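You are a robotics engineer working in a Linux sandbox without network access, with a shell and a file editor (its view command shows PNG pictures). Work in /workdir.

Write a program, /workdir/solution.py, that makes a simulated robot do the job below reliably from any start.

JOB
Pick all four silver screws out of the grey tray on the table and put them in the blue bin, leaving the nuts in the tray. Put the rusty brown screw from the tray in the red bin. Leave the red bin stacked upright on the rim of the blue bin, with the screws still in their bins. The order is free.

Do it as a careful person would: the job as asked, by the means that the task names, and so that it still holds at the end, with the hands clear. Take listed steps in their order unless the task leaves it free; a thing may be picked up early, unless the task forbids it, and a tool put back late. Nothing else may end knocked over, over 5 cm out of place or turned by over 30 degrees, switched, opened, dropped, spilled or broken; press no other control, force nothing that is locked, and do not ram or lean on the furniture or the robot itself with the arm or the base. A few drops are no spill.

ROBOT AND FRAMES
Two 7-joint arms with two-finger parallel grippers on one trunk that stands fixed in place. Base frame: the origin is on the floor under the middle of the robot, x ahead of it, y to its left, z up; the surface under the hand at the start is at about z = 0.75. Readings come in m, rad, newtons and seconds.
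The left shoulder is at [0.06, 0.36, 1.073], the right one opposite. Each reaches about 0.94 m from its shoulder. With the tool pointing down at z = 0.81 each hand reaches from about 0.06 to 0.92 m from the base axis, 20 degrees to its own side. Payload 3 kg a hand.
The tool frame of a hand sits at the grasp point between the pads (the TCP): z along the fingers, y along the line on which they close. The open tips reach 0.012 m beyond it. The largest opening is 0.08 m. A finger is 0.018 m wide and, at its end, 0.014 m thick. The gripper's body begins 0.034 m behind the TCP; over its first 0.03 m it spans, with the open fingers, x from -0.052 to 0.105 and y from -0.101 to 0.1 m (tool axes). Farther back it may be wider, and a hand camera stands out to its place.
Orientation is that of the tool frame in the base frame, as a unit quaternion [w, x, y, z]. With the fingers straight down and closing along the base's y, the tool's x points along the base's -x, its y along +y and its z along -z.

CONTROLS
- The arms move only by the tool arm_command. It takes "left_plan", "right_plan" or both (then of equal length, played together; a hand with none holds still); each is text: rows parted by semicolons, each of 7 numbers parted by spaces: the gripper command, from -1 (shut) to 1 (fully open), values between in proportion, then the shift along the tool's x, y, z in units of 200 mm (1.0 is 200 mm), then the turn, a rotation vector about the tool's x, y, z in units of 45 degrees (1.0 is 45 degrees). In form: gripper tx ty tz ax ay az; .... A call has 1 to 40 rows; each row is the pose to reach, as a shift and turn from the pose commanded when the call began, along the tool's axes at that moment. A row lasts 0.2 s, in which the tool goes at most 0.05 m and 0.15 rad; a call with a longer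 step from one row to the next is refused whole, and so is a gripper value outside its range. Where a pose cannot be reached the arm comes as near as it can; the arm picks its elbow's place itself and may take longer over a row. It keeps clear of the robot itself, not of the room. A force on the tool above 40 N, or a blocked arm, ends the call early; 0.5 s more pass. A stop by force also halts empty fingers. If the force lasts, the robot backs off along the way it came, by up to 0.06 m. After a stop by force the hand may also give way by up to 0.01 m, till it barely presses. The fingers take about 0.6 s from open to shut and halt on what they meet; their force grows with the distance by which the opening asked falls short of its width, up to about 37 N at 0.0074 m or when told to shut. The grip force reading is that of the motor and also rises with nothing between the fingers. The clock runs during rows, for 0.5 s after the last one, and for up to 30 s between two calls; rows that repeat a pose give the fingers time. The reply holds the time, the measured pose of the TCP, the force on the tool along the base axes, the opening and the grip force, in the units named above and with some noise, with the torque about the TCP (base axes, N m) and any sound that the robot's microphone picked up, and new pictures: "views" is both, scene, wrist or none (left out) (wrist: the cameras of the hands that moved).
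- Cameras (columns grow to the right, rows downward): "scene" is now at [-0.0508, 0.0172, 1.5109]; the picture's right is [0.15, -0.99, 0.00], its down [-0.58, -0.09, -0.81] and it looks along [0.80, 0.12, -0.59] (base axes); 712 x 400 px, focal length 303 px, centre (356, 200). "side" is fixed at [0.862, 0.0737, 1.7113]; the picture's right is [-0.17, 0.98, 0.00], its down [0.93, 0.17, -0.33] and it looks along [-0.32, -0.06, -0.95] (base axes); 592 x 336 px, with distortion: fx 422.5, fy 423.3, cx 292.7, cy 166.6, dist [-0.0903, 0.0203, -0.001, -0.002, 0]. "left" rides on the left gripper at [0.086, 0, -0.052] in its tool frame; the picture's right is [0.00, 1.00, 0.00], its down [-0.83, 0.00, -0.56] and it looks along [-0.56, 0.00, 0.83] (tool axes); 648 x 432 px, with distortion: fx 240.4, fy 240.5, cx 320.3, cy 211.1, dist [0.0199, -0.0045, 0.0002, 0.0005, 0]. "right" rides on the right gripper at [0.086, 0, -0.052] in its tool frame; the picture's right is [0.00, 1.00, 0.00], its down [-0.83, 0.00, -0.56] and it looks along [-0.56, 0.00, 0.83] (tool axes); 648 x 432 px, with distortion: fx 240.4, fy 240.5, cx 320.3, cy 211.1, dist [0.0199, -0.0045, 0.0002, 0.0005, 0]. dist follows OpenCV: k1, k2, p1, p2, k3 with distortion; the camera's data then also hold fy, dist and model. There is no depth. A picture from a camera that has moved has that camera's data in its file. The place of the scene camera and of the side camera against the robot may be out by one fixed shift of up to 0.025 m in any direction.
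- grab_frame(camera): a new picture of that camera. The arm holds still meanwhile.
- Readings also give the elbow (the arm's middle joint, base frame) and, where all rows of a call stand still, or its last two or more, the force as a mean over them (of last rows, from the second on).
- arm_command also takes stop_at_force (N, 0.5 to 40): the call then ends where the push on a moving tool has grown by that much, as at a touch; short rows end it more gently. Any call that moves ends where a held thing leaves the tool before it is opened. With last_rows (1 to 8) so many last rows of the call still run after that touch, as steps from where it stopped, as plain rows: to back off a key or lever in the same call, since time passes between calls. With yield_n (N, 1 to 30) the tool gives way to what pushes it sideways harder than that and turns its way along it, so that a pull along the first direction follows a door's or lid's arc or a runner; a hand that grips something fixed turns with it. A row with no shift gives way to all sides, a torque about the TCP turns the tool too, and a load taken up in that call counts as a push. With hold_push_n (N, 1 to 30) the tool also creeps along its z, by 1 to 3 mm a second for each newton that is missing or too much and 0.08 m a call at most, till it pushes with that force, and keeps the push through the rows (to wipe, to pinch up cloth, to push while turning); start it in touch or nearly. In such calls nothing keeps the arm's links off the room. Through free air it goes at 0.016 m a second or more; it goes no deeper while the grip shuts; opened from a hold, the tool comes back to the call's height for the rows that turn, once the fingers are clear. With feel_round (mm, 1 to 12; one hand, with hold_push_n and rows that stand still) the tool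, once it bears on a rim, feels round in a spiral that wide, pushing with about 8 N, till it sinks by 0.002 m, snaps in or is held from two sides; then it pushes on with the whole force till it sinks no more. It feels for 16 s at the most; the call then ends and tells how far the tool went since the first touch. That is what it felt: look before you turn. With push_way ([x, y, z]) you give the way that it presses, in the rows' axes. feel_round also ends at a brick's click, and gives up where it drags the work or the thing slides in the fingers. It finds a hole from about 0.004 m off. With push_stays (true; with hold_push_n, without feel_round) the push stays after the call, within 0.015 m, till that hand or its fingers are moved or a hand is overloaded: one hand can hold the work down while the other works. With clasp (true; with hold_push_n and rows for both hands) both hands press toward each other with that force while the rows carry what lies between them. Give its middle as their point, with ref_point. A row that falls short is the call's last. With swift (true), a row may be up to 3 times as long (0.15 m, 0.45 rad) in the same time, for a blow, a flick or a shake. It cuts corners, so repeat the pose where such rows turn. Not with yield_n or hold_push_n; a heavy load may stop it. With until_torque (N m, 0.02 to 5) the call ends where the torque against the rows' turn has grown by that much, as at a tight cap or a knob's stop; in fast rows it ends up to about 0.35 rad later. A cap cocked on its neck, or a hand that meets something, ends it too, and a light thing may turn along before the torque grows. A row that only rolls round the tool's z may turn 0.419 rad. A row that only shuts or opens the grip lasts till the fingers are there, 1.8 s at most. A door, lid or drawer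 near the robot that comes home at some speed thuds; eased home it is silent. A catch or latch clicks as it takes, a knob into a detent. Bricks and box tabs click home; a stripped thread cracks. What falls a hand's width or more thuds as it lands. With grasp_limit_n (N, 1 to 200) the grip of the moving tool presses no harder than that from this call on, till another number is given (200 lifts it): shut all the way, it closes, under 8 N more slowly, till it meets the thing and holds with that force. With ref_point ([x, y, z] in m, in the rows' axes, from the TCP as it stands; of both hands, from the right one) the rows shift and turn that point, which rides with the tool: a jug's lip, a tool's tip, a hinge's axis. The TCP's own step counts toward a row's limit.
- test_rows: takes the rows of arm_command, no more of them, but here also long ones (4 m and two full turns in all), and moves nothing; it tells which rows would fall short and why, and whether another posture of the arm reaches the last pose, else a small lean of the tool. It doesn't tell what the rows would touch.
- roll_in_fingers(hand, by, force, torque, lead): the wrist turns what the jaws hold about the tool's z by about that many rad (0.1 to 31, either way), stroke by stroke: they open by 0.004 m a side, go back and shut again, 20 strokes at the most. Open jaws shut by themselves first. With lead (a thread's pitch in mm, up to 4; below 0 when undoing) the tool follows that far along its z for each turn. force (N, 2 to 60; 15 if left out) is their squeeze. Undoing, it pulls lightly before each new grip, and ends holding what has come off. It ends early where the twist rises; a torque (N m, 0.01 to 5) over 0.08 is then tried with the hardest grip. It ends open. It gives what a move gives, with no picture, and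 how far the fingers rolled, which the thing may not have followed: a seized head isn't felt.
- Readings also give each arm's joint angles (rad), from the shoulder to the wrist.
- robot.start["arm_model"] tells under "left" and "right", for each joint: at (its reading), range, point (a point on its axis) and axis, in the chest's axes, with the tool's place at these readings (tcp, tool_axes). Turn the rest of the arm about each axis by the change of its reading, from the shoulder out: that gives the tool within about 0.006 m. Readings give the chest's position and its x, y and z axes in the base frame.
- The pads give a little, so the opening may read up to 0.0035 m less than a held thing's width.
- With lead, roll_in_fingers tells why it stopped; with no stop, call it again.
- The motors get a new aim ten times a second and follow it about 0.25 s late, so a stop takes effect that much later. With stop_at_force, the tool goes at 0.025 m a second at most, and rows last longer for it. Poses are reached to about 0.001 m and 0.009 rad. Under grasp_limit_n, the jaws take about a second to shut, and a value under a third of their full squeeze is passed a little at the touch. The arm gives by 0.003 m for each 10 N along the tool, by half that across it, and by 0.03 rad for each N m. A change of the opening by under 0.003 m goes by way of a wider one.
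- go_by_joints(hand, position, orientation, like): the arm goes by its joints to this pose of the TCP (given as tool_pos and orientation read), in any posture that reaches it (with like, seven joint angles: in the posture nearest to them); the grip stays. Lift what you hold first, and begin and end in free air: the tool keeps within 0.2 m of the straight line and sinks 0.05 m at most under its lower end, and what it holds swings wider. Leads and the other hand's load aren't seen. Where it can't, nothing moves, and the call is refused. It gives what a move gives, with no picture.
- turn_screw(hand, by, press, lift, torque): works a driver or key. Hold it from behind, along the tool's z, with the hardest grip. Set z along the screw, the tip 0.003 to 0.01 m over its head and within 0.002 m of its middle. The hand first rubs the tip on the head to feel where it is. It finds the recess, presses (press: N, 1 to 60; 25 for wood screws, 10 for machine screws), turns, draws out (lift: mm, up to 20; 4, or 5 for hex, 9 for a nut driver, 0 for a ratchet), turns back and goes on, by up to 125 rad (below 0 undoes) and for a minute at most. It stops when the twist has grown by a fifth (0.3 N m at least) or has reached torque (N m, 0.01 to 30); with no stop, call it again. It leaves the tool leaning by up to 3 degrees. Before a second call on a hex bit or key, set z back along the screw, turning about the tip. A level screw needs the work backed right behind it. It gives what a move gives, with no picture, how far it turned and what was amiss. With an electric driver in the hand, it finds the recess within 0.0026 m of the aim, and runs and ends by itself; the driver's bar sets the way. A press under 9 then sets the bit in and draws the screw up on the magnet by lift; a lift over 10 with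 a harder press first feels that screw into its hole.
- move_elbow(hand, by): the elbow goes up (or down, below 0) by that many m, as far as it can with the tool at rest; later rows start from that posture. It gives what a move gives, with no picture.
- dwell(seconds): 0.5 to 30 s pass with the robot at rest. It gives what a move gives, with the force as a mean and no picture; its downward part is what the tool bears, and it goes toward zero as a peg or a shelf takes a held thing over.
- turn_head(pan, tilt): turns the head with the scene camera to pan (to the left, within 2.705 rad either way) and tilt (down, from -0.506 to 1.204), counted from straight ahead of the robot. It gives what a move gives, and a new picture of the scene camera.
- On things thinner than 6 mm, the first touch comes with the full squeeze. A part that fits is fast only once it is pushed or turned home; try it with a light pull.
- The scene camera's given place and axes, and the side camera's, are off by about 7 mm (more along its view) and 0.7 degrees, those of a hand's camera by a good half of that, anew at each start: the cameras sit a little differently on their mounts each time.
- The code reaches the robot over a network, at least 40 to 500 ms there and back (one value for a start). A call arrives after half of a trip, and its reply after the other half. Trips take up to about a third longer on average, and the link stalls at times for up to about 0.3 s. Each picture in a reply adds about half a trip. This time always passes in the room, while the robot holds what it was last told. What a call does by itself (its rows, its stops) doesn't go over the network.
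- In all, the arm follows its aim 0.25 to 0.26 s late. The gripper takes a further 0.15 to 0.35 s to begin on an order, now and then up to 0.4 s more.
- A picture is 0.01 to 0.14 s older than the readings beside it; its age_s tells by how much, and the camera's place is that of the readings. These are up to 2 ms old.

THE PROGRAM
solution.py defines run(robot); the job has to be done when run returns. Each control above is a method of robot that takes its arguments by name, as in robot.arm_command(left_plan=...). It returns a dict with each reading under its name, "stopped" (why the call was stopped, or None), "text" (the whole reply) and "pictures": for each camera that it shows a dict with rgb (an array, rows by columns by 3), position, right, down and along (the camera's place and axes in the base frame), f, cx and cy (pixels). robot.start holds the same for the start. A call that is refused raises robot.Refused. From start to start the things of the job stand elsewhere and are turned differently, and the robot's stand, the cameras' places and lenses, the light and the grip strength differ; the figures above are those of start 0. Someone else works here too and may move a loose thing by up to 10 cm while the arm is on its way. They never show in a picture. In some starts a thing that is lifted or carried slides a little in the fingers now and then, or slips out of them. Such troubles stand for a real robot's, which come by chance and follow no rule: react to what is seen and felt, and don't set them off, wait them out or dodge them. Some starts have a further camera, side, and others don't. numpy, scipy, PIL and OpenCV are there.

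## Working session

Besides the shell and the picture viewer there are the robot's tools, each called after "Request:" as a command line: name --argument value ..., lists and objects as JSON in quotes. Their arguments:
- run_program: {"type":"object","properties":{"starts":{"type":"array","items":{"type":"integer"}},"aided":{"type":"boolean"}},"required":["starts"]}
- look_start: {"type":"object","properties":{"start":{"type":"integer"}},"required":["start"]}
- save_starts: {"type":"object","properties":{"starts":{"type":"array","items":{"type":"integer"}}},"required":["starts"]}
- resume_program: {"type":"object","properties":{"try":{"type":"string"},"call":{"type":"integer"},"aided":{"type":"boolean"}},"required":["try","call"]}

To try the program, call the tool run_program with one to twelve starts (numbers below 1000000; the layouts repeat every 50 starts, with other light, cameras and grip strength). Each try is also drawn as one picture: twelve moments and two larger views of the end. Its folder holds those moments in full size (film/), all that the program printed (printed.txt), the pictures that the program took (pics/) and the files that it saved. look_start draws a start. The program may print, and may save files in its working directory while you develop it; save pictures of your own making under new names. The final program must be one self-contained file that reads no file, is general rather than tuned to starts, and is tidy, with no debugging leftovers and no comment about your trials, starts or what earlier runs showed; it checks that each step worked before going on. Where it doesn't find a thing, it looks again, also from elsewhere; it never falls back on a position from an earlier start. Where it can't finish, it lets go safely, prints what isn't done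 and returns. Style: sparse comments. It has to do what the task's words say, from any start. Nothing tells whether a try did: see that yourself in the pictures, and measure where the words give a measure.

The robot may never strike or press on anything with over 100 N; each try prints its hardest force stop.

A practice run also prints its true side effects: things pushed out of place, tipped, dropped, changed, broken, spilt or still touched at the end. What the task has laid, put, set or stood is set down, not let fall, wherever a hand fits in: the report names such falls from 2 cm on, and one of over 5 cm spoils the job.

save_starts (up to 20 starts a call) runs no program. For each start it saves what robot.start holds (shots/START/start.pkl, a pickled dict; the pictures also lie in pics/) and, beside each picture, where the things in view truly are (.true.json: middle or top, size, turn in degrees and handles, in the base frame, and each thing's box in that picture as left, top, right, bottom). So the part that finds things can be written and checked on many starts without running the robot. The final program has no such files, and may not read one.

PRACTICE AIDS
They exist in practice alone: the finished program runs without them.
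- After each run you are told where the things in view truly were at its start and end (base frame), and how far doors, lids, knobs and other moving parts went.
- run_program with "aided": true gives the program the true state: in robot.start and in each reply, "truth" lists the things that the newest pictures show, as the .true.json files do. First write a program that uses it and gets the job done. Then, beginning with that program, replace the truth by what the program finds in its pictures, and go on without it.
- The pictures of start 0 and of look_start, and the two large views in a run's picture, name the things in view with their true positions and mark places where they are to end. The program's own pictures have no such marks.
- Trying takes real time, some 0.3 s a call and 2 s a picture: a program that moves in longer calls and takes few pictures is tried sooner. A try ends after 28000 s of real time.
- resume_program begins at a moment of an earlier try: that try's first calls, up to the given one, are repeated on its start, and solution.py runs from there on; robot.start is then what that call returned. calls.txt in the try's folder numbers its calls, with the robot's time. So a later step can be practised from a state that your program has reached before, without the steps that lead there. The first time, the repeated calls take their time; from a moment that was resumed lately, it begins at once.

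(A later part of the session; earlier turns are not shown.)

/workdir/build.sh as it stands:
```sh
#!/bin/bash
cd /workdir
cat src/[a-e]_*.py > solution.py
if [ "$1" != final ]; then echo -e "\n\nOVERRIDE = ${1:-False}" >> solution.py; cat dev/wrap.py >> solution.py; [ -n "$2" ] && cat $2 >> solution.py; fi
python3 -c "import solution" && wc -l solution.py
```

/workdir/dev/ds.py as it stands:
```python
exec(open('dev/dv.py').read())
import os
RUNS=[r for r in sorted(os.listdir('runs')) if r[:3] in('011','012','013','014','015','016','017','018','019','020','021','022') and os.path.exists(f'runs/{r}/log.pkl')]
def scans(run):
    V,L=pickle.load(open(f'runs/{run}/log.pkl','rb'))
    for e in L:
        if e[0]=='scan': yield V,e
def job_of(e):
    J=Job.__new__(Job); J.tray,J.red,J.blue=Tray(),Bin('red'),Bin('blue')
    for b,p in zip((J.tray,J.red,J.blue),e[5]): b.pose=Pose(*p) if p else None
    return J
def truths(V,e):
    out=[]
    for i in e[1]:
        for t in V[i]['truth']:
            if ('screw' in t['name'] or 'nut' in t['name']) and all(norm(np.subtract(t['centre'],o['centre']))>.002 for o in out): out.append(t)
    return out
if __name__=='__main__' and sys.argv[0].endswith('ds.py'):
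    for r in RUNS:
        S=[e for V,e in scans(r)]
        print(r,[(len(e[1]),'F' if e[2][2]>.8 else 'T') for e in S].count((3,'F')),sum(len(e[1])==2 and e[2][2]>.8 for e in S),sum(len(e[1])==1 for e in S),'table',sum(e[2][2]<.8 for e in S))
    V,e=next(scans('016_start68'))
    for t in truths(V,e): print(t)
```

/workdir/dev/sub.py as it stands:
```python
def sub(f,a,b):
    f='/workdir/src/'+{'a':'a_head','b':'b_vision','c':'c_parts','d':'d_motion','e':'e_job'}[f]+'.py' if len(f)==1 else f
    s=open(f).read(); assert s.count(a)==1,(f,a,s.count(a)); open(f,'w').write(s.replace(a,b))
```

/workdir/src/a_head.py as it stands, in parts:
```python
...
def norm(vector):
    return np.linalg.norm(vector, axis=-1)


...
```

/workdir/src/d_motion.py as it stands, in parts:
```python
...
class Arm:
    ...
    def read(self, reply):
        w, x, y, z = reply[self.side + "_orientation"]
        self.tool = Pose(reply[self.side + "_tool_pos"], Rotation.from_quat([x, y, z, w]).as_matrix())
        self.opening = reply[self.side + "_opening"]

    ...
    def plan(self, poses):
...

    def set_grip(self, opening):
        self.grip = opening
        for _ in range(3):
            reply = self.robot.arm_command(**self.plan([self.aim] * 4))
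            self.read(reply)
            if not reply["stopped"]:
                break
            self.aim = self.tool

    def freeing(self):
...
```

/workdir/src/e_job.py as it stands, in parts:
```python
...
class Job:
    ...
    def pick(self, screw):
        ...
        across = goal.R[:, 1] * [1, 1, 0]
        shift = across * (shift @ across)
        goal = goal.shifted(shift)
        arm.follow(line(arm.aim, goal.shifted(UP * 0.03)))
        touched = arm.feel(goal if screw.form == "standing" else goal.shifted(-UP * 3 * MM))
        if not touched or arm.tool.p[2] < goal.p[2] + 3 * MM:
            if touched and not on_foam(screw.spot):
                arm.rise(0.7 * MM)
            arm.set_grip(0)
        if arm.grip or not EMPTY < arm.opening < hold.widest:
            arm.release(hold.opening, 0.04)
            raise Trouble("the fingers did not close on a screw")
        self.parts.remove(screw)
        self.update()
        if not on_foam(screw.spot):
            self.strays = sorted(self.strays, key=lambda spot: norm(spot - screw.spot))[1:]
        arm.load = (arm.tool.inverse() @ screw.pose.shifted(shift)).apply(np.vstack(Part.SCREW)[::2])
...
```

```bash
cd /workdir && python3 - <<'EOF'
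import sys; sys.path.insert(0,'dev')
from sub import sub
sub('c','screw.score -= max(rival','screw.score -= 2.5 * max(rival')
sub('c','"lying": 0.5, "standing": 0.9}','"lying": 0.55, "standing": 0.88}')
EOF
export OMP_NUM_THREADS=1 OPENBLAS_NUM_THREADS=1
(python3 dev/t16.py 0 2 > v/o1.txt & python3 dev/t16.py 1 2 > v/o2.txt; wait); cat v/o1.txt v/o2.txt; grep -h -B3 -A1 "STOP" runs/01[5-7]*/trace.txt | cut -c1-200
```

```text
time 117.32714009284973
close 55 true [('016_start53', 'l', 0.66), ('011_start3', 'l', 0.72), ('011_start11', 'l', 0.74)] err 1.8 
     false 0 []
close table 33 true [('011_start3', 's', 0.55), ('011_start3', 's', 0.59), ('011_start3', 's', 0.62)] err 1.5 
     false 0 []
single 55 true [('016_start53', 'l', 0.74), ('016_start64', 'l', 0.76), ('015_start14', 'l', 0.78)] err 4.6 
     false 0 []
single table 15 true [('011_start3', 's', 0.54), ('016_start19', 'l', 0.69), ('016_start19', 'l', 0.72)] err 1.5 
     false 1 [('011_start3', 's', 's', 0.77, 0.01, [57])]
survey 66 true [('016_start64', 's', 0.65), ('011_start3', 'l', 0.66), ('016_start53', 'l', 0.67)] err 2.5 
     false 4 [('016_start53', 's', 's', 0.6, 0.081, [9, 10, 11]), ('016_start53', 's', 's', 0.59, 0.106, [9, 10, 11]), ('016_start53', 's', 's', 0.55, 0.107, [9, 10, 11])]
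time 104.67711329460144
close 53 true [('011_start22', 'l', 0.68), ('016_start68', 'l', 0.69), ('016_start68', 'l', 0.72)] err 1.6 
     false 0 []
close table 12 true [('016_start68', 'l', 0.76), ('017_start21', 'l', 0.76), ('017_start21', 'l', 0.78)] err 1.5 
     false 2 [('016_start68', 's', 's', 0.53, 0.262, [30, 31]), ('016_start68', 's', 's', 0.53, 0.262, [41, 42])]
single 53 true [('011_start8', 'l', 0.77), ('015_start3', 'l', 0.78), ('016_start68', 'l', 0.78)] err 3.6 
     false 1 [('016_start68', 'l', 's', 0.67, 0.112, [23])]
single table 6 true [('015_start3', 'l', 0.81), ('016_start68', 'l', 0.81), ('016_start68', 'l', 0.82)] err 1.5 
     false 0 []
survey 68 true [('016_start68', 'l', 0.56), ('016_start68', 'l', 0.62), ('016_start68', 'l', 0.63)] err 2.7 
     false 17 [('016_start68', 's', 's', 0.6, 0.081, [38, 39, 40]), ('016_start68', 's', 's', 0.59, 0.08, [27, 28, 29]), ('016_start68', 's', 's', 0.58, 0.106, [27, 28, 29])]
    plan_pick  (lying/silver/40@[ 0.429 -0.001]:0.41) -> (left, hold(open 0.016, along -0.004))
    scan (v23) nuts 0 | lying/silver/40@[0.43 0.  ]:0.71 err 1.1
    feel left ([ 0.4259 -0.0035  0.759 ] yaw 40.0 p/r -0.0/0.0) -> True at [ 0.4266 -0.0037  0.7625] yaw 40.0 p/r -0.2/0.1 F [-0.3, 0.7, 0.8]
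      #124 STOP stopped in row 1 (left hand): the force on the tool passed its limit at 40 N (the readings are from after the stop); the commanded pose is now the mea
      SHORT [ 0.4266 -0.0037  0.7625] yaw 40.0 p/r -0.2/0.1 err [ 0.1943 -0.2293 -0.3996  1.1953  2.5625  0.004 ] ([0.419, 0.548, 0.304, 2.281, -0.469, 0.368, -1.321], [0.261, 0.2411, 1.3046], '')
--
    plan_pick  (lying/rusty/0@[ 0.689 -0.157]:0.89) -> (right, hold(open 0.016, along -0.004))
    scan (v42) nuts 0 | lying/rusty/0@[ 0.689 -0.158]:0.93 err 1.3
    feel right ([ 0.6852 -0.1575  0.823 ] yaw 180.0 p/r -0.0/0.0) -> True at [ 0.6842 -0.1573  0.8266] yaw 179.8 p/r -0.0/0.0 F [-0.6, 0.6, -0.4]
      #243 STOP stopped in row 1 (right hand): the force on the tool passed its limit at 40 N (the readings are from after the stop); the commanded pose is now the me
    set_grip right (0) -> 0.0047
--
    plan_pick  (lying/rusty/0@[ 0.633 -0.051]:0.81) -> (right, hold(open 0.016, along -0.004))
    scan (v16) nuts 0 | lying/rusty/0@[ 0.634 -0.052]:0.93 err 1.8
    feel right ([ 0.629  -0.0517  0.823 ] yaw -0.0 p/r -0.0/0.0) -> True at [ 0.6292 -0.0519  0.8265] yaw 0.0 p/r -0.1/0.0 F [0.5, 0.6, 0.5]
      #68 STOP stopped in row 1 (right hand): the force on the tool passed its limit at 40 N (the readings are from after the stop); the commanded pose is now the me
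    set_grip right (0) -> 0.0048
```

```bash
cd /workdir && python3 - <<'EOF'
import sys; sys.path.insert(0,'dev')
from sub import sub
sub('e','''            if norm(part.spot - screw.spot) < 0.03:
                return part''','''            if norm(part.spot - screw.spot) < 0.03 and part.score > SURE:
                return part''')
EOF
sed -n 64,71p runs/017_start21/calls.txt | cut -c1-250
cat > solution.py <<'EOF'
def run(robot):
    for _ in range(2):
        r = robot.arm_command(right_plan=";".join(["-1 0 0 0 0 0 0"] * 4))
        print(r["text"][:700])
EOF
```

```text
64 117.0 s arm_command
65 117.2 s grab_frame
66 118.5 s arm_command
67 121.8 s arm_command
68 122.9 s arm_command
69 124.8 s arm_command
70 125.8 s arm_command
71 127.1 s move_elbow
```

Request:
resume_program --try "017_start21" --call 67

```text
start 21: the program ran to its end; ended at 125 s after 2 calls; force stops 1, the hardest at 40 N; side effects: rusty screw is still touched; picture: runs/018_start21/film.png
truly, at the start (base frame, m): button head screw middle [0.646, 0.01, 0.826], turned -90.0 degrees; blue parts bin middle [0.773, 0.309, 0.787], turned -44.0 degrees; button head screw middle [0.634, -0.11, 0.819], turned -90.0 degrees; button head screw middle [0.706, -0.11, 0.826], turned -90.0 degrees; button head screw middle [0.754, -0.11, 0.819], turned -90.0 degrees; rusty screw middle [0.634, -0.05, 0.819], turned -90.0 degrees; red parts bin middle [0.332, 0.132, 0.787], turned -47.0 degrees; blue bin's stacking rim top [0.774, 0.31, 0.819], turned -44.0 degrees; pick-up magnet middle [0.58, 0.56, 0.783], turned -90.0 degrees; top right small parts cabinet drawer middle [0.893, 0.546, 0.944], slid to 0.0 (shut 0.0, open 0.125); middle right small parts cabinet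 drawer middle [0.893, 0.546, 0.864], slid to 0.0 (shut 0.0, open 0.125); hex nut middle [0.722, -0.018, 0.817], turned -105.0 degrees; hex nut middle [0.731, -0.037, 0.817], turned -71.0 degrees; grey tray middle [0.696, -0.05, 0.809], turned -90.0 degrees; brass nut middle [0.86, 0.636, 0.925], turned -76.0 degrees; foam insert middle [0.696, -0.05, 0.784], turned -90.0 degrees
truly, at the end (base frame, m): button head screw middle [0.646, 0.01, 0.826], turned -90.0 degrees; blue parts bin middle [0.773, 0.309, 0.787], turned -44.0 degrees; button head screw middle [0.634, -0.11, 0.819], turned -90.0 degrees; button head screw middle [0.706, -0.11, 0.826], turned -90.0 degrees; button head screw middle [0.754, -0.11, 0.819], turned -90.0 degrees; rusty screw middle [0.634, -0.052, 0.819], turned -92.0 degrees; red parts bin middle [0.332, 0.132, 0.787], turned -47.0 degrees; blue bin's stacking rim top [0.774, 0.31, 0.819], turned -44.0 degrees; grey tray middle [0.696, -0.05, 0.809], turned -90.0 degrees; foam insert middle [0.696, -0.05, 0.784], turned -90.0 degrees; hex nut middle [0.722, -0.018, 0.817], turned -105.0 degrees; hex nut middle [0.731, -0.036, 0.817], turned -71.0 degrees; hex nut middle [0.748, -0.035, 0.817], turned -48.0 degrees; hex nut middle [0.753, -0.024, 0.817], turned -85.0 degrees; hex nut middle [0.744, 0.007, 0.817], turned -62.0 degrees; hex nut middle [0.752, 0.023, 0.817], turned -39.0 degrees
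truly, parts that move: top right small parts cabinet drawer slides from 0 (shut) to 125 (open) mm: 0 at the start, 0 to 0 on the way, 0 at the end; middle right small parts cabinet drawer slides from 0 (shut) to 125 (open) mm: 0 at the start, 0 to 0 on the way, 0 at the end; scale power key slides from 0 (shut) to 2 (open) mm: -0 at the start, -0 to -0 on the way, -0 at the end; scale tare key slides from 0 (shut) to 2 (open) mm: -0 at the start, -0 to -0 on the way, -0 at the end; scale part dial turns from -45 (shut) to 45 (open) degrees: -45 at the start, -45 to -45 on the way, -45 at the end; top third small parts cabinet drawer slides from 0 (shut) to 125 (open) mm: 0 at the start, 0 to 0 on the way, 0 at the end; bottom right small parts cabinet drawer slides from 0 (shut) to 125 (open) mm: 0 at the start, 0 to 0 on the way, 0 at the end; middle third small parts cabinet drawer slides from 0 (shut) to 125 (open) mm: 0 at the start, 0 to 0 on the way, 0 at the end
time_s: 122.9
left_tool_pos: [0.3899, 0.5612, 1.124]
left_orientation: [-0.001, -0.607, 0.795, 0.0]
left_wrist_force: [0.3, -1.0, 0.7]
left_mean force: [-0.17, 0.24, -0.13]
left_torque: [-0.05, 0.02, -0.01]
left_opening: 0.0801
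left_gripper_force: 0.1
left_joint angles: [-0.188, -0.564, -0.307, 2.456, -0.171, 1.234, 0.909]
left_elbow: [-0.0465, 0.364, 1.3804]
right_tool_pos: [0.6291, -0.052, 0.8269]
right_orientation: [0.0, 1.0, 0.0, 0.001]
right_wrist_force: [-0.4, 0.3, 0.9]
right_mean force: [-0.56, -0.56, 1.71]
right_torque: [0.0, -0.04, -0.03]
right_opening: 0.0112
right_gripper_force: 0.1
right_joint angles: [0.168, 0.667, 0.353, 1.82, -0.333, 0.712, -2.436]
right_elbow: [0.3069, -0.289
time_s: 124.8
left_tool_pos: [0.3899, 0.5612, 1.1241]
left_orientation: [-0.001, -0.607, 0.795, 0.0]
left_wrist_force: [0.2, -0.2, -0.4]
left_mean force: [-0.21, -0.13, 0.19]
left_torque: [-0.03, -0.02, -0.02]
left_opening: 0.0801
left_gripper_force: 0.0
left_joint angles: [-0.188, -0.564, -0.307, 2.456, -0.171, 1.234, 0.909]
left_elbow: [-0.0465, 0.364, 1.3804]
right_tool_pos: [0.629, -0.0521, 0.8268]
right_orientation: [0.0, 1.0, 0.0, 0.001]
right_wrist_force: [0.2, 0.0, -0.2]
right_mean force: [-0.13, 0.18, 0.16]
right_torque: [0.01, 0.0, -0.01]
right_opening: 0.005
right_gripper_force: 34.7
right_joint angles: [0.168, 0.667, 0.353, 1.82, -0.333, 0.71, -2.436]
right_elbow: [0.3069, -0.289
```

```bash
cd /workdir && cat > solution.py <<'EOF'
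def run(robot):
    for limit in (7, 200):
        r = robot.arm_command(right_plan=";".join(["-1 0 0 0 0 0 0"] * 4), grasp_limit_n=limit)
        print(r["time_s"], r["stopped"], r["right_opening"], r["right_gripper_force"], r["right_tool_pos"], r["right_wrist_force"])
EOF
```

```text
(no output)
```

Request:
resume_program --try "017_start21" --call 67

```text
start 21: the program ran to its end; ended at 126 s after 2 calls; force stops 0; side effects: foam insert is still touched; rusty screw is still touched; picture: runs/019_start21/film.png
truly, at the start (base frame, m): button head screw middle [0.646, 0.01, 0.826], turned -90.0 degrees; blue parts bin middle [0.773, 0.309, 0.787], turned -44.0 degrees; button head screw middle [0.634, -0.11, 0.819], turned -90.0 degrees; button head screw middle [0.706, -0.11, 0.826], turned -90.0 degrees; button head screw middle [0.754, -0.11, 0.819], turned -90.0 degrees; rusty screw middle [0.634, -0.05, 0.819], turned -90.0 degrees; red parts bin middle [0.332, 0.132, 0.787], turned -47.0 degrees; blue bin's stacking rim top [0.774, 0.31, 0.819], turned -44.0 degrees; pick-up magnet middle [0.58, 0.56, 0.783], turned -90.0 degrees; top right small parts cabinet drawer middle [0.893, 0.546, 0.944], slid to 0.0 (shut 0.0, open 0.125); middle right small parts cabinet drawer middle [0.893, 0.546, 0.864], slid to 0.0 (shut 0.0, open 0.125); hex nut middle [0.722, -0.018, 0.817], turned -105.0 degrees; hex nut middle [0.731, -0.037, 0.817], turned -71.0 degrees; grey tray middle [0.696, -0.05, 0.809], turned -90.0 degrees; brass nut middle [0.86, 0.636, 0.925], turned -76.0 degrees; foam insert middle [0.696, -0.05, 0.784], turned -90.0 degrees
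truly, at the end (base frame, m): button head screw middle [0.646, 0.011, 0.826], turned -90.0 degrees; blue parts bin middle [0.773, 0.309, 0.787], turned -44.0 degrees; button head screw middle [0.634, -0.109, 0.819], turned -90.0 degrees; button head screw middle [0.706, -0.109, 0.826], turned -90.0 degrees; rusty screw middle [0.634, -0.052, 0.819], turned -88.0 degrees; red parts bin middle [0.332, 0.132, 0.787], turned -47.0 degrees; blue bin's stacking rim top [0.774, 0.31, 0.819], turned -44.0 degrees; grey tray middle [0.696, -0.05, 0.809], turned -90.0 degrees; foam insert middle [0.696, -0.049, 0.784], turned -90.0 degrees; pick-up magnet middle [0.58, 0.56, 0.783], turned -90.0 degrees; yellow test screw middle [0.506, 0.722, 0.754], turned -120.0 degrees; tapped test plate middle [0.56, 0.74, 0.76], turned -90.0 degrees
truly, parts that move: top right small parts cabinet drawer slides from 0 (shut) to 125 (open) mm: 0 at the start, 0 to 0 on the way, 0 at the end; middle right small parts cabinet drawer slides from 0 (shut) to 125 (open) mm: 0 at the start, 0 to 0 on the way, 0 at the end
124.3 None 0.0055 6.5 [0.6293, -0.0517, 0.8267] [-0.5, 0.3, 1.0]
125.8 None 0.0049 34.7 [0.6293, -0.0518, 0.8266] [0.2, 0.0, -0.2]
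```

```bash
cd /workdir && python3 - <<'EOF'
import sys; sys.path.insert(0,'dev')
from sub import sub
sub('d','''    def set_grip(self, opening):
        self.grip = opening
        for _ in range(3):
            reply = self.robot.arm_command(**self.plan([self.aim] * 4))
            self.read(reply)
            if not reply["stopped"]:
                break
            self.aim = self.tool
''','''    def set_grip(self, opening, force=200):
        self.grip = opening
        for _ in range(3):
            reply = self.robot.arm_command(**self.plan([self.aim] * 4), grasp_limit_n=force)
            self.read(reply)
            if not reply["stopped"]:
                break
            self.aim = self.tool

    def shut(self):
        """Close gently, so that the thing can slide to the middle, then squeeze."""
        self.set_grip(0, 7)
        self.set_grip(0)
''')
s=open('src/e_job.py').read(); print(s.count('arm.set_grip(0)'))
open('src/e_job.py','w').write(s.replace('arm.set_grip(0)','arm.shut()'))
EOF
grep -n "SURE\|shut()" src/*.py; ./build.sh False
```

```text
2
src/c_parts.py:56:LIKELY, SURE = 0.48, 0.57
src/e_job.py:223:            if norm(part.spot - screw.spot) < 0.03 and part.score > SURE:
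src/e_job.py:250:            arm.shut()
src/e_job.py:344:            arm.shut()
1426 solution.py
```

Request:
run_program --starts '[68,0,1,2,4,5]' --aided true

```text
start 68: the program ran to its end; ended at 673 s after 375 calls; force stops 1, the hardest at 40 N; side effects: none; picture: runs/020_start68/film.png
truly, at the start (base frame, m): button head screw middle [0.75, -0.091, 0.826], turned -90.0 degrees; blue parts bin middle [0.678, 0.267, 0.787], turned 173.0 degrees; button head screw middle [0.738, -0.211, 0.819], turned -90.0 degrees; button head screw middle [0.81, -0.211, 0.826], turned -90.0 degrees; button head screw middle [0.858, -0.211, 0.819], turned -90.0 degrees; rusty screw middle [0.738, -0.151, 0.819], turned -90.0 degrees; red parts bin middle [0.351, -0.022, 0.787], turned 93.0 degrees; blue bin's stacking rim top [0.678, 0.266, 0.819], turned 173.0 degrees; scale power key middle [0.522, -0.499, 0.784], slid to -0.0 (shut 0.0, open 0.002); scale tare key middle [0.522, -0.535, 0.784], slid to -0.0 (shut 0.0, open 0.002); grey tray middle [0.8, -0.151, 0.809], turned -90.0 degrees; foam insert middle [0.8, -0.151, 0.784], turned -90.0 degrees; hex nut middle [0.826, -0.119, 0.817], turned -105.0 degrees; hex nut middle [0.835, -0.138, 0.817], turned -71.0 degrees; hex nut middle [0.852, -0.136, 0.817], turned -48.0 degrees; hex nut middle [0.857, -0.125, 0.817], turned -85.0 degrees
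truly, at the end (base frame, m): blue parts bin middle [0.683, 0.266, 0.787], turned 173.0 degrees; button head screw middle [0.684, 0.274, 0.757], turned 52.0 degrees; button head screw middle [0.676, 0.303, 0.757], turned -97.0 degrees; button head screw middle [0.686, 0.29, 0.757], turned -111.0 degrees; rusty screw middle [0.672, 0.286, 0.827], turned 91.0 degrees; red parts bin middle [0.683, 0.266, 0.857], turned 173.0 degrees; blue bin's stacking rim top [0.682, 0.265, 0.819], turned 173.0 degrees; gauge lifting knob middle [0.55, -0.765, 0.919], slid to -0.0 (shut 0.0, open 0.025); gauge power key middle [0.536, -0.765, 0.886], slid to -0.0 (shut 0.0, open 0.002); scale tare key middle [0.522, -0.535, 0.784], slid to -0.0 (shut 0.0, open 0.002); scale part dial middle [0.531, -0.642, 0.793], turned to -45.0 degrees (shut -45.0, open 45.0); scale power key middle [0.522, -0.499, 0.784], slid to -0.0 (shut 0.0, open 0.002); counting scale middle [0.62, -0.57, 0.782], turned -90.0 degrees; thickness gauge middle [0.575, -0.765, 0.842], turned -90.0 degrees; pick-up magnet middle [0.63, 0.61, 0.783], turned -90.0 degrees
truly, parts that move: scale power key slides from 0 (shut) to 2 (open) mm: -0 at the start, -0 to -0 on the way, -0 at the end; scale tare key slides from 0 (shut) to 2 (open) mm: -0 at the start, -0 to -0 on the way, -0 at the end; gauge lifting knob slides from 0 (shut) to 25 (open) mm: -0 at the start, -0 to -0 on the way, -0 at the end; scale part dial turns from -45 (shut) to 45 (open) degrees: -45 at the start, -45 to -45 on the way, -45 at the end; top right small parts cabinet drawer slides from 0 (shut) to 125 (open) mm: 0 at the start, 0 to 0 on the way, 0 at the end; middle right small parts cabinet drawer slides from 0 (shut) to 125 (open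) mm: 0 at the start, 0 to 0 on the way, 0 at the end; bottom right small parts cabinet drawer slides from 0 (shut) to 125 (open) mm: 0 at the start, 0 to 0 on the way, 0 at the end; gauge power key slides from 0 (shut) to 2 (open) mm: -0 at the start, -0 to -0 on the way, -0 at the end
the left arm did not get to its goal|check [-0.2 -0.1  0.2 -0.3  0.  -0.2] 0
cpu 36 views 60

start 0: the program ran to its end; ended at 492 s after 283 calls; force stops 0; side effects: none; picture: runs/020_start0/film.png
truly, at the start (base frame, m): button head screw middle [0.7, -0.038, 0.826], turned -90.0 degrees; blue parts bin middle [0.671, 0.18, 0.787], turned -178.0 degrees; button head screw middle [0.688, -0.158, 0.819], turned -90.0 degrees; button head screw middle [0.76, -0.158, 0.826], turned -90.0 degrees; button head screw middle [0.808, -0.158, 0.819], turned -90.0 degrees; rusty screw middle [0.688, -0.098, 0.819], turned -90.0 degrees; red parts bin middle [0.519, 0.284, 0.787], turned 179.0 degrees; blue bin's stacking rim top [0.671, 0.179, 0.819], turned -178.0 degrees; grey tray middle [0.75, -0.098, 0.809], turned -90.0 degrees; hex nut middle [0.785, -0.085, 0.817], turned -71.0 degrees; hex nut middle [0.776, -0.066, 0.817], turned -105.0 degrees; foam insert middle [0.75, -0.098, 0.784], turned -90.0 degrees; hex nut middle [0.802, -0.083, 0.817], turned -48.0 degrees; hex nut middle [0.807, -0.072, 0.817], turned -85.0 degrees; hex nut middle [0.798, -0.041, 0.817], turned -62.0 degrees; hex nut middle [0.827, -0.057, 0.82], turned -139.0 degrees
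truly, at the end (base frame, m): button head screw middle [0.677, 0.223, 0.763], turned 0.0 degrees; blue parts bin middle [0.667, 0.18, 0.787], turned -178.0 degrees; button head screw middle [0.678, 0.199, 0.757], turned 97.0 degrees; button head screw middle [0.678, 0.221, 0.757], turned -84.0 degrees; button head screw middle [0.674, 0.209, 0.757], turned -119.0 degrees; rusty screw middle [0.669, 0.196, 0.827], turned 94.0 degrees; red parts bin middle [0.667, 0.179, 0.857], turned -178.0 degrees; blue bin's stacking rim top [0.667, 0.179, 0.819], turned -178.0 degrees; gauge lifting knob middle [0.5, -0.765, 0.919], slid to -0.0 (shut 0.0, open 0.025); gauge power key middle [0.485, -0.765, 0.886], slid to -0.0 (shut 0.0, open 0.002); scale tare key middle [0.472, -0.535, 0.784], slid to -0.0 (shut 0.0, open 0.002); scale part dial middle [0.481, -0.642, 0.793], turned to -45.0 degrees (shut -45.0, open 45.0); scale power key middle [0.472, -0.499, 0.784], slid to -0.0 (shut 0.0, open 0.002); counting scale middle [0.57, -0.57, 0.782], turned -90.0 degrees; thickness gauge middle [0.525, -0.765, 0.842], turned -90.0 degrees; pick-up magnet middle [0.58, 0.61, 0.783], turned -90.0 degrees
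truly, parts that move: gauge lifting knob slides from 0 (shut) to 25 (open) mm: -0 at the start, -0 to -0 on the way, -0 at the end; scale tare key slides from 0 (shut) to 2 (open) mm: -0 at the start, -0 to -0 on the way, -0 at the end; scale part dial turns from -45 (shut) to 45 (open) degrees: -45 at the start, -45 to -45 on the way, -45 at the end; scale power key slides from 0 (shut) to 2 (open) mm: -0 at the start, -0 to -0 on the way, -0 at the end; gauge power key slides from 0 (shut) to 2 (open) mm: -0 at the start, -0 to -0 on the way, -0 at the end
check [-1.   0.1 -0.1  0.3 -0.1 -0.4] 0
cpu 30 views 49

start 1: the program ran to its end; ended at 436 s after 271 calls; force stops 0; side effects: none; picture: runs/020_start1/film.png
truly, at the start (base frame, m): button head screw middle [0.656, 0.01, 0.826], turned -90.0 degrees; blue parts bin middle [0.645, 0.199, 0.787], turned 111.0 degrees; button head screw middle [0.644, -0.11, 0.819], turned -90.0 degrees; button head screw middle [0.716, -0.11, 0.826], turned -90.0 degrees; button head screw middle [0.764, -0.11, 0.819], turned -90.0 degrees; rusty screw middle [0.644, -0.05, 0.819], turned -90.0 degrees; red parts bin middle [0.343, 0.007, 0.787], turned 169.0 degrees; blue bin's stacking rim top [0.644, 0.199, 0.819], turned 111.0 degrees; grey tray middle [0.706, -0.05, 0.809], turned -90.0 degrees; foam insert middle [0.706, -0.05, 0.784], turned -90.0 degrees; hex nut middle [0.741, -0.037, 0.817], turned -71.0 degrees; hex nut middle [0.732, -0.018, 0.817], turned -105.0 degrees; hex nut middle [0.758, -0.035, 0.817], turned -48.0 degrees; hex nut middle [0.763, -0.024, 0.817], turned -85.0 degrees; hex nut middle [0.754, 0.007, 0.817], turned -62.0 degrees; hex nut middle [0.783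, -0.009, 0.82], turned -139.0 degrees
truly, at the end (base frame, m): blue parts bin middle [0.646, 0.196, 0.787], turned 111.0 degrees; red parts bin middle [0.647, 0.195, 0.857], turned 111.0 degrees; blue bin's stacking rim top [0.645, 0.195, 0.819], turned 111.0 degrees; scale power key middle [0.472, -0.549, 0.784], slid to -0.0 (shut 0.0, open 0.002); scale tare key middle [0.472, -0.585, 0.784], slid to -0.0 (shut 0.0, open 0.002); scale part dial middle [0.481, -0.692, 0.793], turned to -45.0 degrees (shut -45.0, open 45.0); counting scale middle [0.57, -0.62, 0.782], turned -90.0 degrees; pick-up magnet middle [0.58, 0.56, 0.783], turned -90.0 degrees; thickness gauge middle [0.525, -0.815, 0.842], turned -90.0 degrees; tapped test plate middle [0.56, 0.74, 0.76], turned -90.0 degrees
truly, parts that move: scale power key slides from 0 (shut) to 2 (open) mm: -0 at the start, -0 to -0 on the way, -0 at the end; scale tare key slides from 0 (shut) to 2 (open) mm: -0 at the start, -0 to -0 on the way, -0 at the end; scale part dial turns from -45 (shut) to 45 (open) degrees: -45 at the start, -45 to -45 on the way, -45 at the end; gauge lifting knob slides from 0 (shut) to 25 (open) mm: -0 at the start, -0 to -0 on the way, -0 at the end; top right small parts cabinet drawer slides from 0 (shut) to 125 (open) mm: 0 at the start, 0 to 0 on the way, 0 at the end; middle right small parts cabinet drawer slides from 0 (shut) to 125 (open) mm: 0 at the start, 0 to 0 on the way, 0 at the end; bottom right small parts cabinet drawer slides from 0 (shut) to 125 (open) mm: 0 at the start, 0 to 0 on the way, 0 at the end
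the blue bin has moved|the blue bin has moved|check [ 0.  -0.8 -0.1 -0.5  0.  -0.3] 0
cpu 30 views 49

start 2: the program ran to its end; ended at 410 s after 256 calls; force stops 0; side effects: none; picture: runs/020_start2/film.png
truly, at the start (base frame, m): button head screw middle [0.75, -0.171, 0.826], turned -90.0 degrees; blue parts bin middle [0.657, 0.02, 0.787], turned 89.0 degrees; button head screw middle [0.738, -0.291, 0.819], turned -90.0 degrees; button head screw middle [0.81, -0.291, 0.826], turned -90.0 degrees; button head screw middle [0.858, -0.291, 0.819], turned -90.0 degrees; rusty screw middle [0.738, -0.231, 0.819], turned -90.0 degrees; red parts bin middle [0.422, 0.045, 0.787], turned 139.0 degrees; blue bin's stacking rim top [0.656, 0.02, 0.819], turned 89.0 degrees; scale power key middle [0.522, -0.599, 0.784], slid to -0.0 (shut 0.0, open 0.002); scale tare key middle [0.522, -0.635, 0.784], slid to -0.0 (shut 0.0, open 0.002); grey tray middle [0.8, -0.231, 0.809], turned -90.0 degrees; foam insert middle [0.8, -0.231, 0.784], turned -90.0 degrees; hex nut middle [0.835, -0.218, 0.817], turned -71.0 degrees; hex nut middle [0.826, -0.199, 0.817], turned -105.0 degrees; hex nut middle [0.852, -0.216, 0.817], turned -48.0 degrees; hex nut middle [0.857, -0.205, 0.817], turned -85.0 degrees
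truly, at the end (base frame, m): blue parts bin middle [0.657, 0.016, 0.787], turned 89.0 degrees; button head screw middle [0.676, 0.013, 0.757], turned -150.0 degrees; button head screw middle [0.689, 0.008, 0.757], turned 21.0 degrees; button head screw middle [0.694, 0.023, 0.757], turned -4.0 degrees; rusty screw middle [0.675, 0.025, 0.827], turned 7.0 degrees; red parts bin middle [0.656, 0.016, 0.857], turned 89.0 degrees; blue bin's stacking rim top [0.656, 0.016, 0.819], turned 89.0 degrees; scale power key middle [0.522, -0.599, 0.784], slid to -0.0 (shut 0.0, open 0.002); scale tare key middle [0.522, -0.635, 0.784], slid to -0.0 (shut 0.0, open 0.002); gauge lifting knob middle [0.55, -0.865, 0.919], slid to -0.0 (shut 0.0, open 0.025); scale part dial middle [0.531, -0.742, 0.793], turned to -45.0 degrees (shut -45.0, open 45.0); gauge power key middle [0.535, -0.865, 0.886], slid to -0.0 (shut 0.0, open 0.002); counting scale middle [0.62, -0.67, 0.782], turned -90.0 degrees; pick-up magnet middle [0.63, 0.51, 0.783], turned -90.0 degrees; tapped test plate middle [0.61, 0.69, 0.76], turned -90.0 degrees
truly, parts that move: scale power key slides from 0 (shut) to 2 (open) mm: -0 at the start, -0 to -0 on the way, -0 at the end; scale tare key slides from 0 (shut) to 2 (open) mm: -0 at the start, -0 to -0 on the way, -0 at the end; gauge lifting knob slides from 0 (shut) to 25 (open) mm: -0 at the start, -0 to -0 on the way, -0 at the end; scale part dial turns from -45 (shut) to 45 (open) degrees: -45 at the start, -45 to -45 on the way, -45 at the end; gauge power key slides from 0 (shut) to 2 (open) mm: -0 at the start, -0 to -0 on the way, -0 at the end
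check [-0.5 -0.7  0.1 -0.2 -0.1  0.1] 0
cpu 26 views 45

start 4: the program ran to its end; ended at 485 s after 283 calls; force stops 0; side effects: none; picture: runs/020_start4/film.png
truly, at the start (base frame, m): button head screw middle [0.7, -0.023, 0.826], turned -90.0 degrees; blue parts bin middle [0.827, 0.224, 0.787], turned -156.0 degrees; button head screw middle [0.688, -0.143, 0.819], turned -90.0 degrees; button head screw middle [0.76, -0.143, 0.826], turned -90.0 degrees; button head screw middle [0.808, -0.143, 0.819], turned -90.0 degrees; rusty screw middle [0.688, -0.083, 0.819], turned -90.0 degrees; red parts bin middle [0.349, 0.09, 0.787], turned -46.0 degrees; blue bin's stacking rim top [0.827, 0.223, 0.819], turned -156.0 degrees; top right small parts cabinet drawer middle [0.893, 0.546, 0.944], slid to 0.0 (shut 0.0, open 0.125); grey tray middle [0.75, -0.083, 0.809], turned -90.0 degrees; hex nut middle [0.776, -0.051, 0.817], turned -105.0 degrees; foam insert middle [0.75, -0.083, 0.784], turned -90.0 degrees; hex nut middle [0.785, -0.07, 0.817], turned -71.0 degrees; pick-up magnet middle [0.58, 0.56, 0.783], turned -90.0 degrees; hex nut middle [0.802, -0.068, 0.817], turned -48.0 degrees; hex nut middle [0.807, -0.057, 0.817], turned -85.0 degrees
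truly, at the end (base frame, m): button head screw middle [0.802, 0.257, 0.763], turned -131.0 degrees; blue parts bin middle [0.824, 0.223, 0.787], turned -156.0 degrees; red parts bin middle [0.824, 0.222, 0.857], turned -156.0 degrees; blue bin's stacking rim top [0.824, 0.222, 0.819], turned -156.0 degrees; gauge lifting knob middle [0.5, -0.815, 0.919], slid to -0.0 (shut 0.0, open 0.025); scale power key middle [0.472, -0.549, 0.784], slid to -0.0 (shut 0.0, open 0.002); scale tare key middle [0.472, -0.585, 0.784], slid to -0.0 (shut 0.0, open 0.002); gauge power key middle [0.486, -0.815, 0.886], slid to -0.0 (shut 0.0, open 0.002); scale part dial middle [0.481, -0.692, 0.793], turned to -45.0 degrees (shut -45.0, open 45.0); counting scale middle [0.57, -0.62, 0.782], turned -90.0 degrees; pick-up magnet middle [0.58, 0.56, 0.783], turned -90.0 degrees; thickness gauge middle [0.525, -0.815, 0.842], turned -90.0 degrees; tapped test plate middle [0.56, 0.74, 0.76], turned -90.0 degrees
truly, parts that move: top right small parts cabinet drawer slides from 0 (shut) to 125 (open) mm: 0 at the start, 0 to 0 on the way, 0 at the end; gauge lifting knob slides from 0 (shut) to 25 (open) mm: -0 at the start, -0 to -0 on the way, -0 at the end; scale power key slides from 0 (shut) to 2 (open) mm: -0 at the start, -0 to -0 on the way, -0 at the end; scale tare key slides from 0 (shut) to 2 (open) mm: -0 at the start, -0 to -0 on the way, -0 at the end; scale part dial turns from -45 (shut) to 45 (open) degrees: -45 at the start, -45 to -45 on the way, -45 at the end; middle right small parts cabinet drawer slides from 0 (shut) to 125 (open) mm: 0 at the start, 0 to 0 on the way, 0 at the end; bottom right small parts cabinet drawer slides from 0 (shut) to 125 (open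) mm: 0 at the start, 0 to 0 on the way, 0 at the end; middle third small parts cabinet drawer slides from 0 (shut) to 125 (open) mm: 0 at the start, 0 to 0 on the way, 0 at the end
check [-0.9  0.1 -0.1 -0.2 -0.1 -0.1] 0
cpu 29 views 49

start 5: the program ran to its end; ended at 835 s after 508 calls; force stops 0; side effects: none; picture: runs/020_start5/film.png
truly, at the start (base frame, m): button head screw middle [0.7, -0.074, 0.826], turned -90.0 degrees; blue parts bin middle [0.761, 0.164, 0.787], turned -119.0 degrees; button head screw middle [0.688, -0.194, 0.819], turned -90.0 degrees; button head screw middle [0.76, -0.194, 0.826], turned -90.0 degrees; button head screw middle [0.808, -0.194, 0.819], turned -90.0 degrees; rusty screw middle [0.688, -0.134, 0.819], turned -90.0 degrees; red parts bin middle [0.264, 0.131, 0.787], turned 27.0 degrees; blue bin's stacking rim top [0.762, 0.164, 0.819], turned -119.0 degrees; grey tray middle [0.75, -0.134, 0.809], turned -90.0 degrees; hex nut middle [0.785, -0.121, 0.817], turned -71.0 degrees; foam insert middle [0.75, -0.134, 0.784], turned -90.0 degrees; hex nut middle [0.776, -0.102, 0.817], turned -105.0 degrees; hex nut middle [0.802, -0.119, 0.817], turned -48.0 degrees; hex nut middle [0.807, -0.108, 0.817], turned -85.0 degrees; hex nut middle [0.798, -0.077, 0.817], turned -62.0 degrees; scale power key middle [0.472, -0.499, 0.784], slid to -0.0 (shut 0.0, open 0.002)
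truly, at the end (base frame, m): blue parts bin middle [0.759, 0.161, 0.787], turned -119.0 degrees; red parts bin middle [0.759, 0.161, 0.857], turned -119.0 degrees; blue bin's stacking rim top [0.76, 0.161, 0.819], turned -119.0 degrees; gauge lifting knob middle [0.5, -0.765, 0.919], slid to -0.0 (shut 0.0, open 0.025); scale tare key middle [0.472, -0.535, 0.784], slid to -0.0 (shut 0.0, open 0.002); scale part dial middle [0.481, -0.642, 0.793], turned to -45.0 degrees (shut -45.0, open 45.0); scale power key middle [0.472, -0.499, 0.784], slid to -0.0 (shut 0.0, open 0.002); counting scale middle [0.57, -0.57, 0.782], turned -90.0 degrees; thickness gauge middle [0.525, -0.765, 0.842], turned -90.0 degrees; pick-up magnet middle [0.58, 0.61, 0.783], turned -90.0 degrees
truly, parts that move: scale power key slides from 0 (shut) to 2 (open) mm: -0 at the start, -0 to -0 on the way, -0 at the end; gauge lifting knob slides from 0 (shut) to 25 (open) mm: -0 at the start, -0 to -0 on the way, -0 at the end; scale tare key slides from 0 (shut) to 2 (open) mm: -0 at the start, -0 to -0 on the way, -0 at the end; scale part dial turns from -45 (shut) to 45 (open) degrees: -45 at the start, -45 to -45 on the way, -45 at the end; top right small parts cabinet drawer slides from 0 (shut) to 125 (open) mm: 0 at the start, 0 to 0 on the way, 0 at the end; middle right small parts cabinet drawer slides from 0 (shut) to 125 (open) mm: 0 at the start, 0 to 0 on the way, 0 at the end; bottom right small parts cabinet drawer slides from 0 (shut) to 125 (open) mm: 0 at the start, 0 to 0 on the way, 0 at the end; gauge power key slides from 0 (shut) to 2 (open) mm: -0 at the start, -0 to -0 on the way, -0 at the end
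the blue bin was not found|the blue bin was not found|check [-1.3  1.6 -1.5 -0.5 -0.4  0.1] 0
cpu 47 views 93
```

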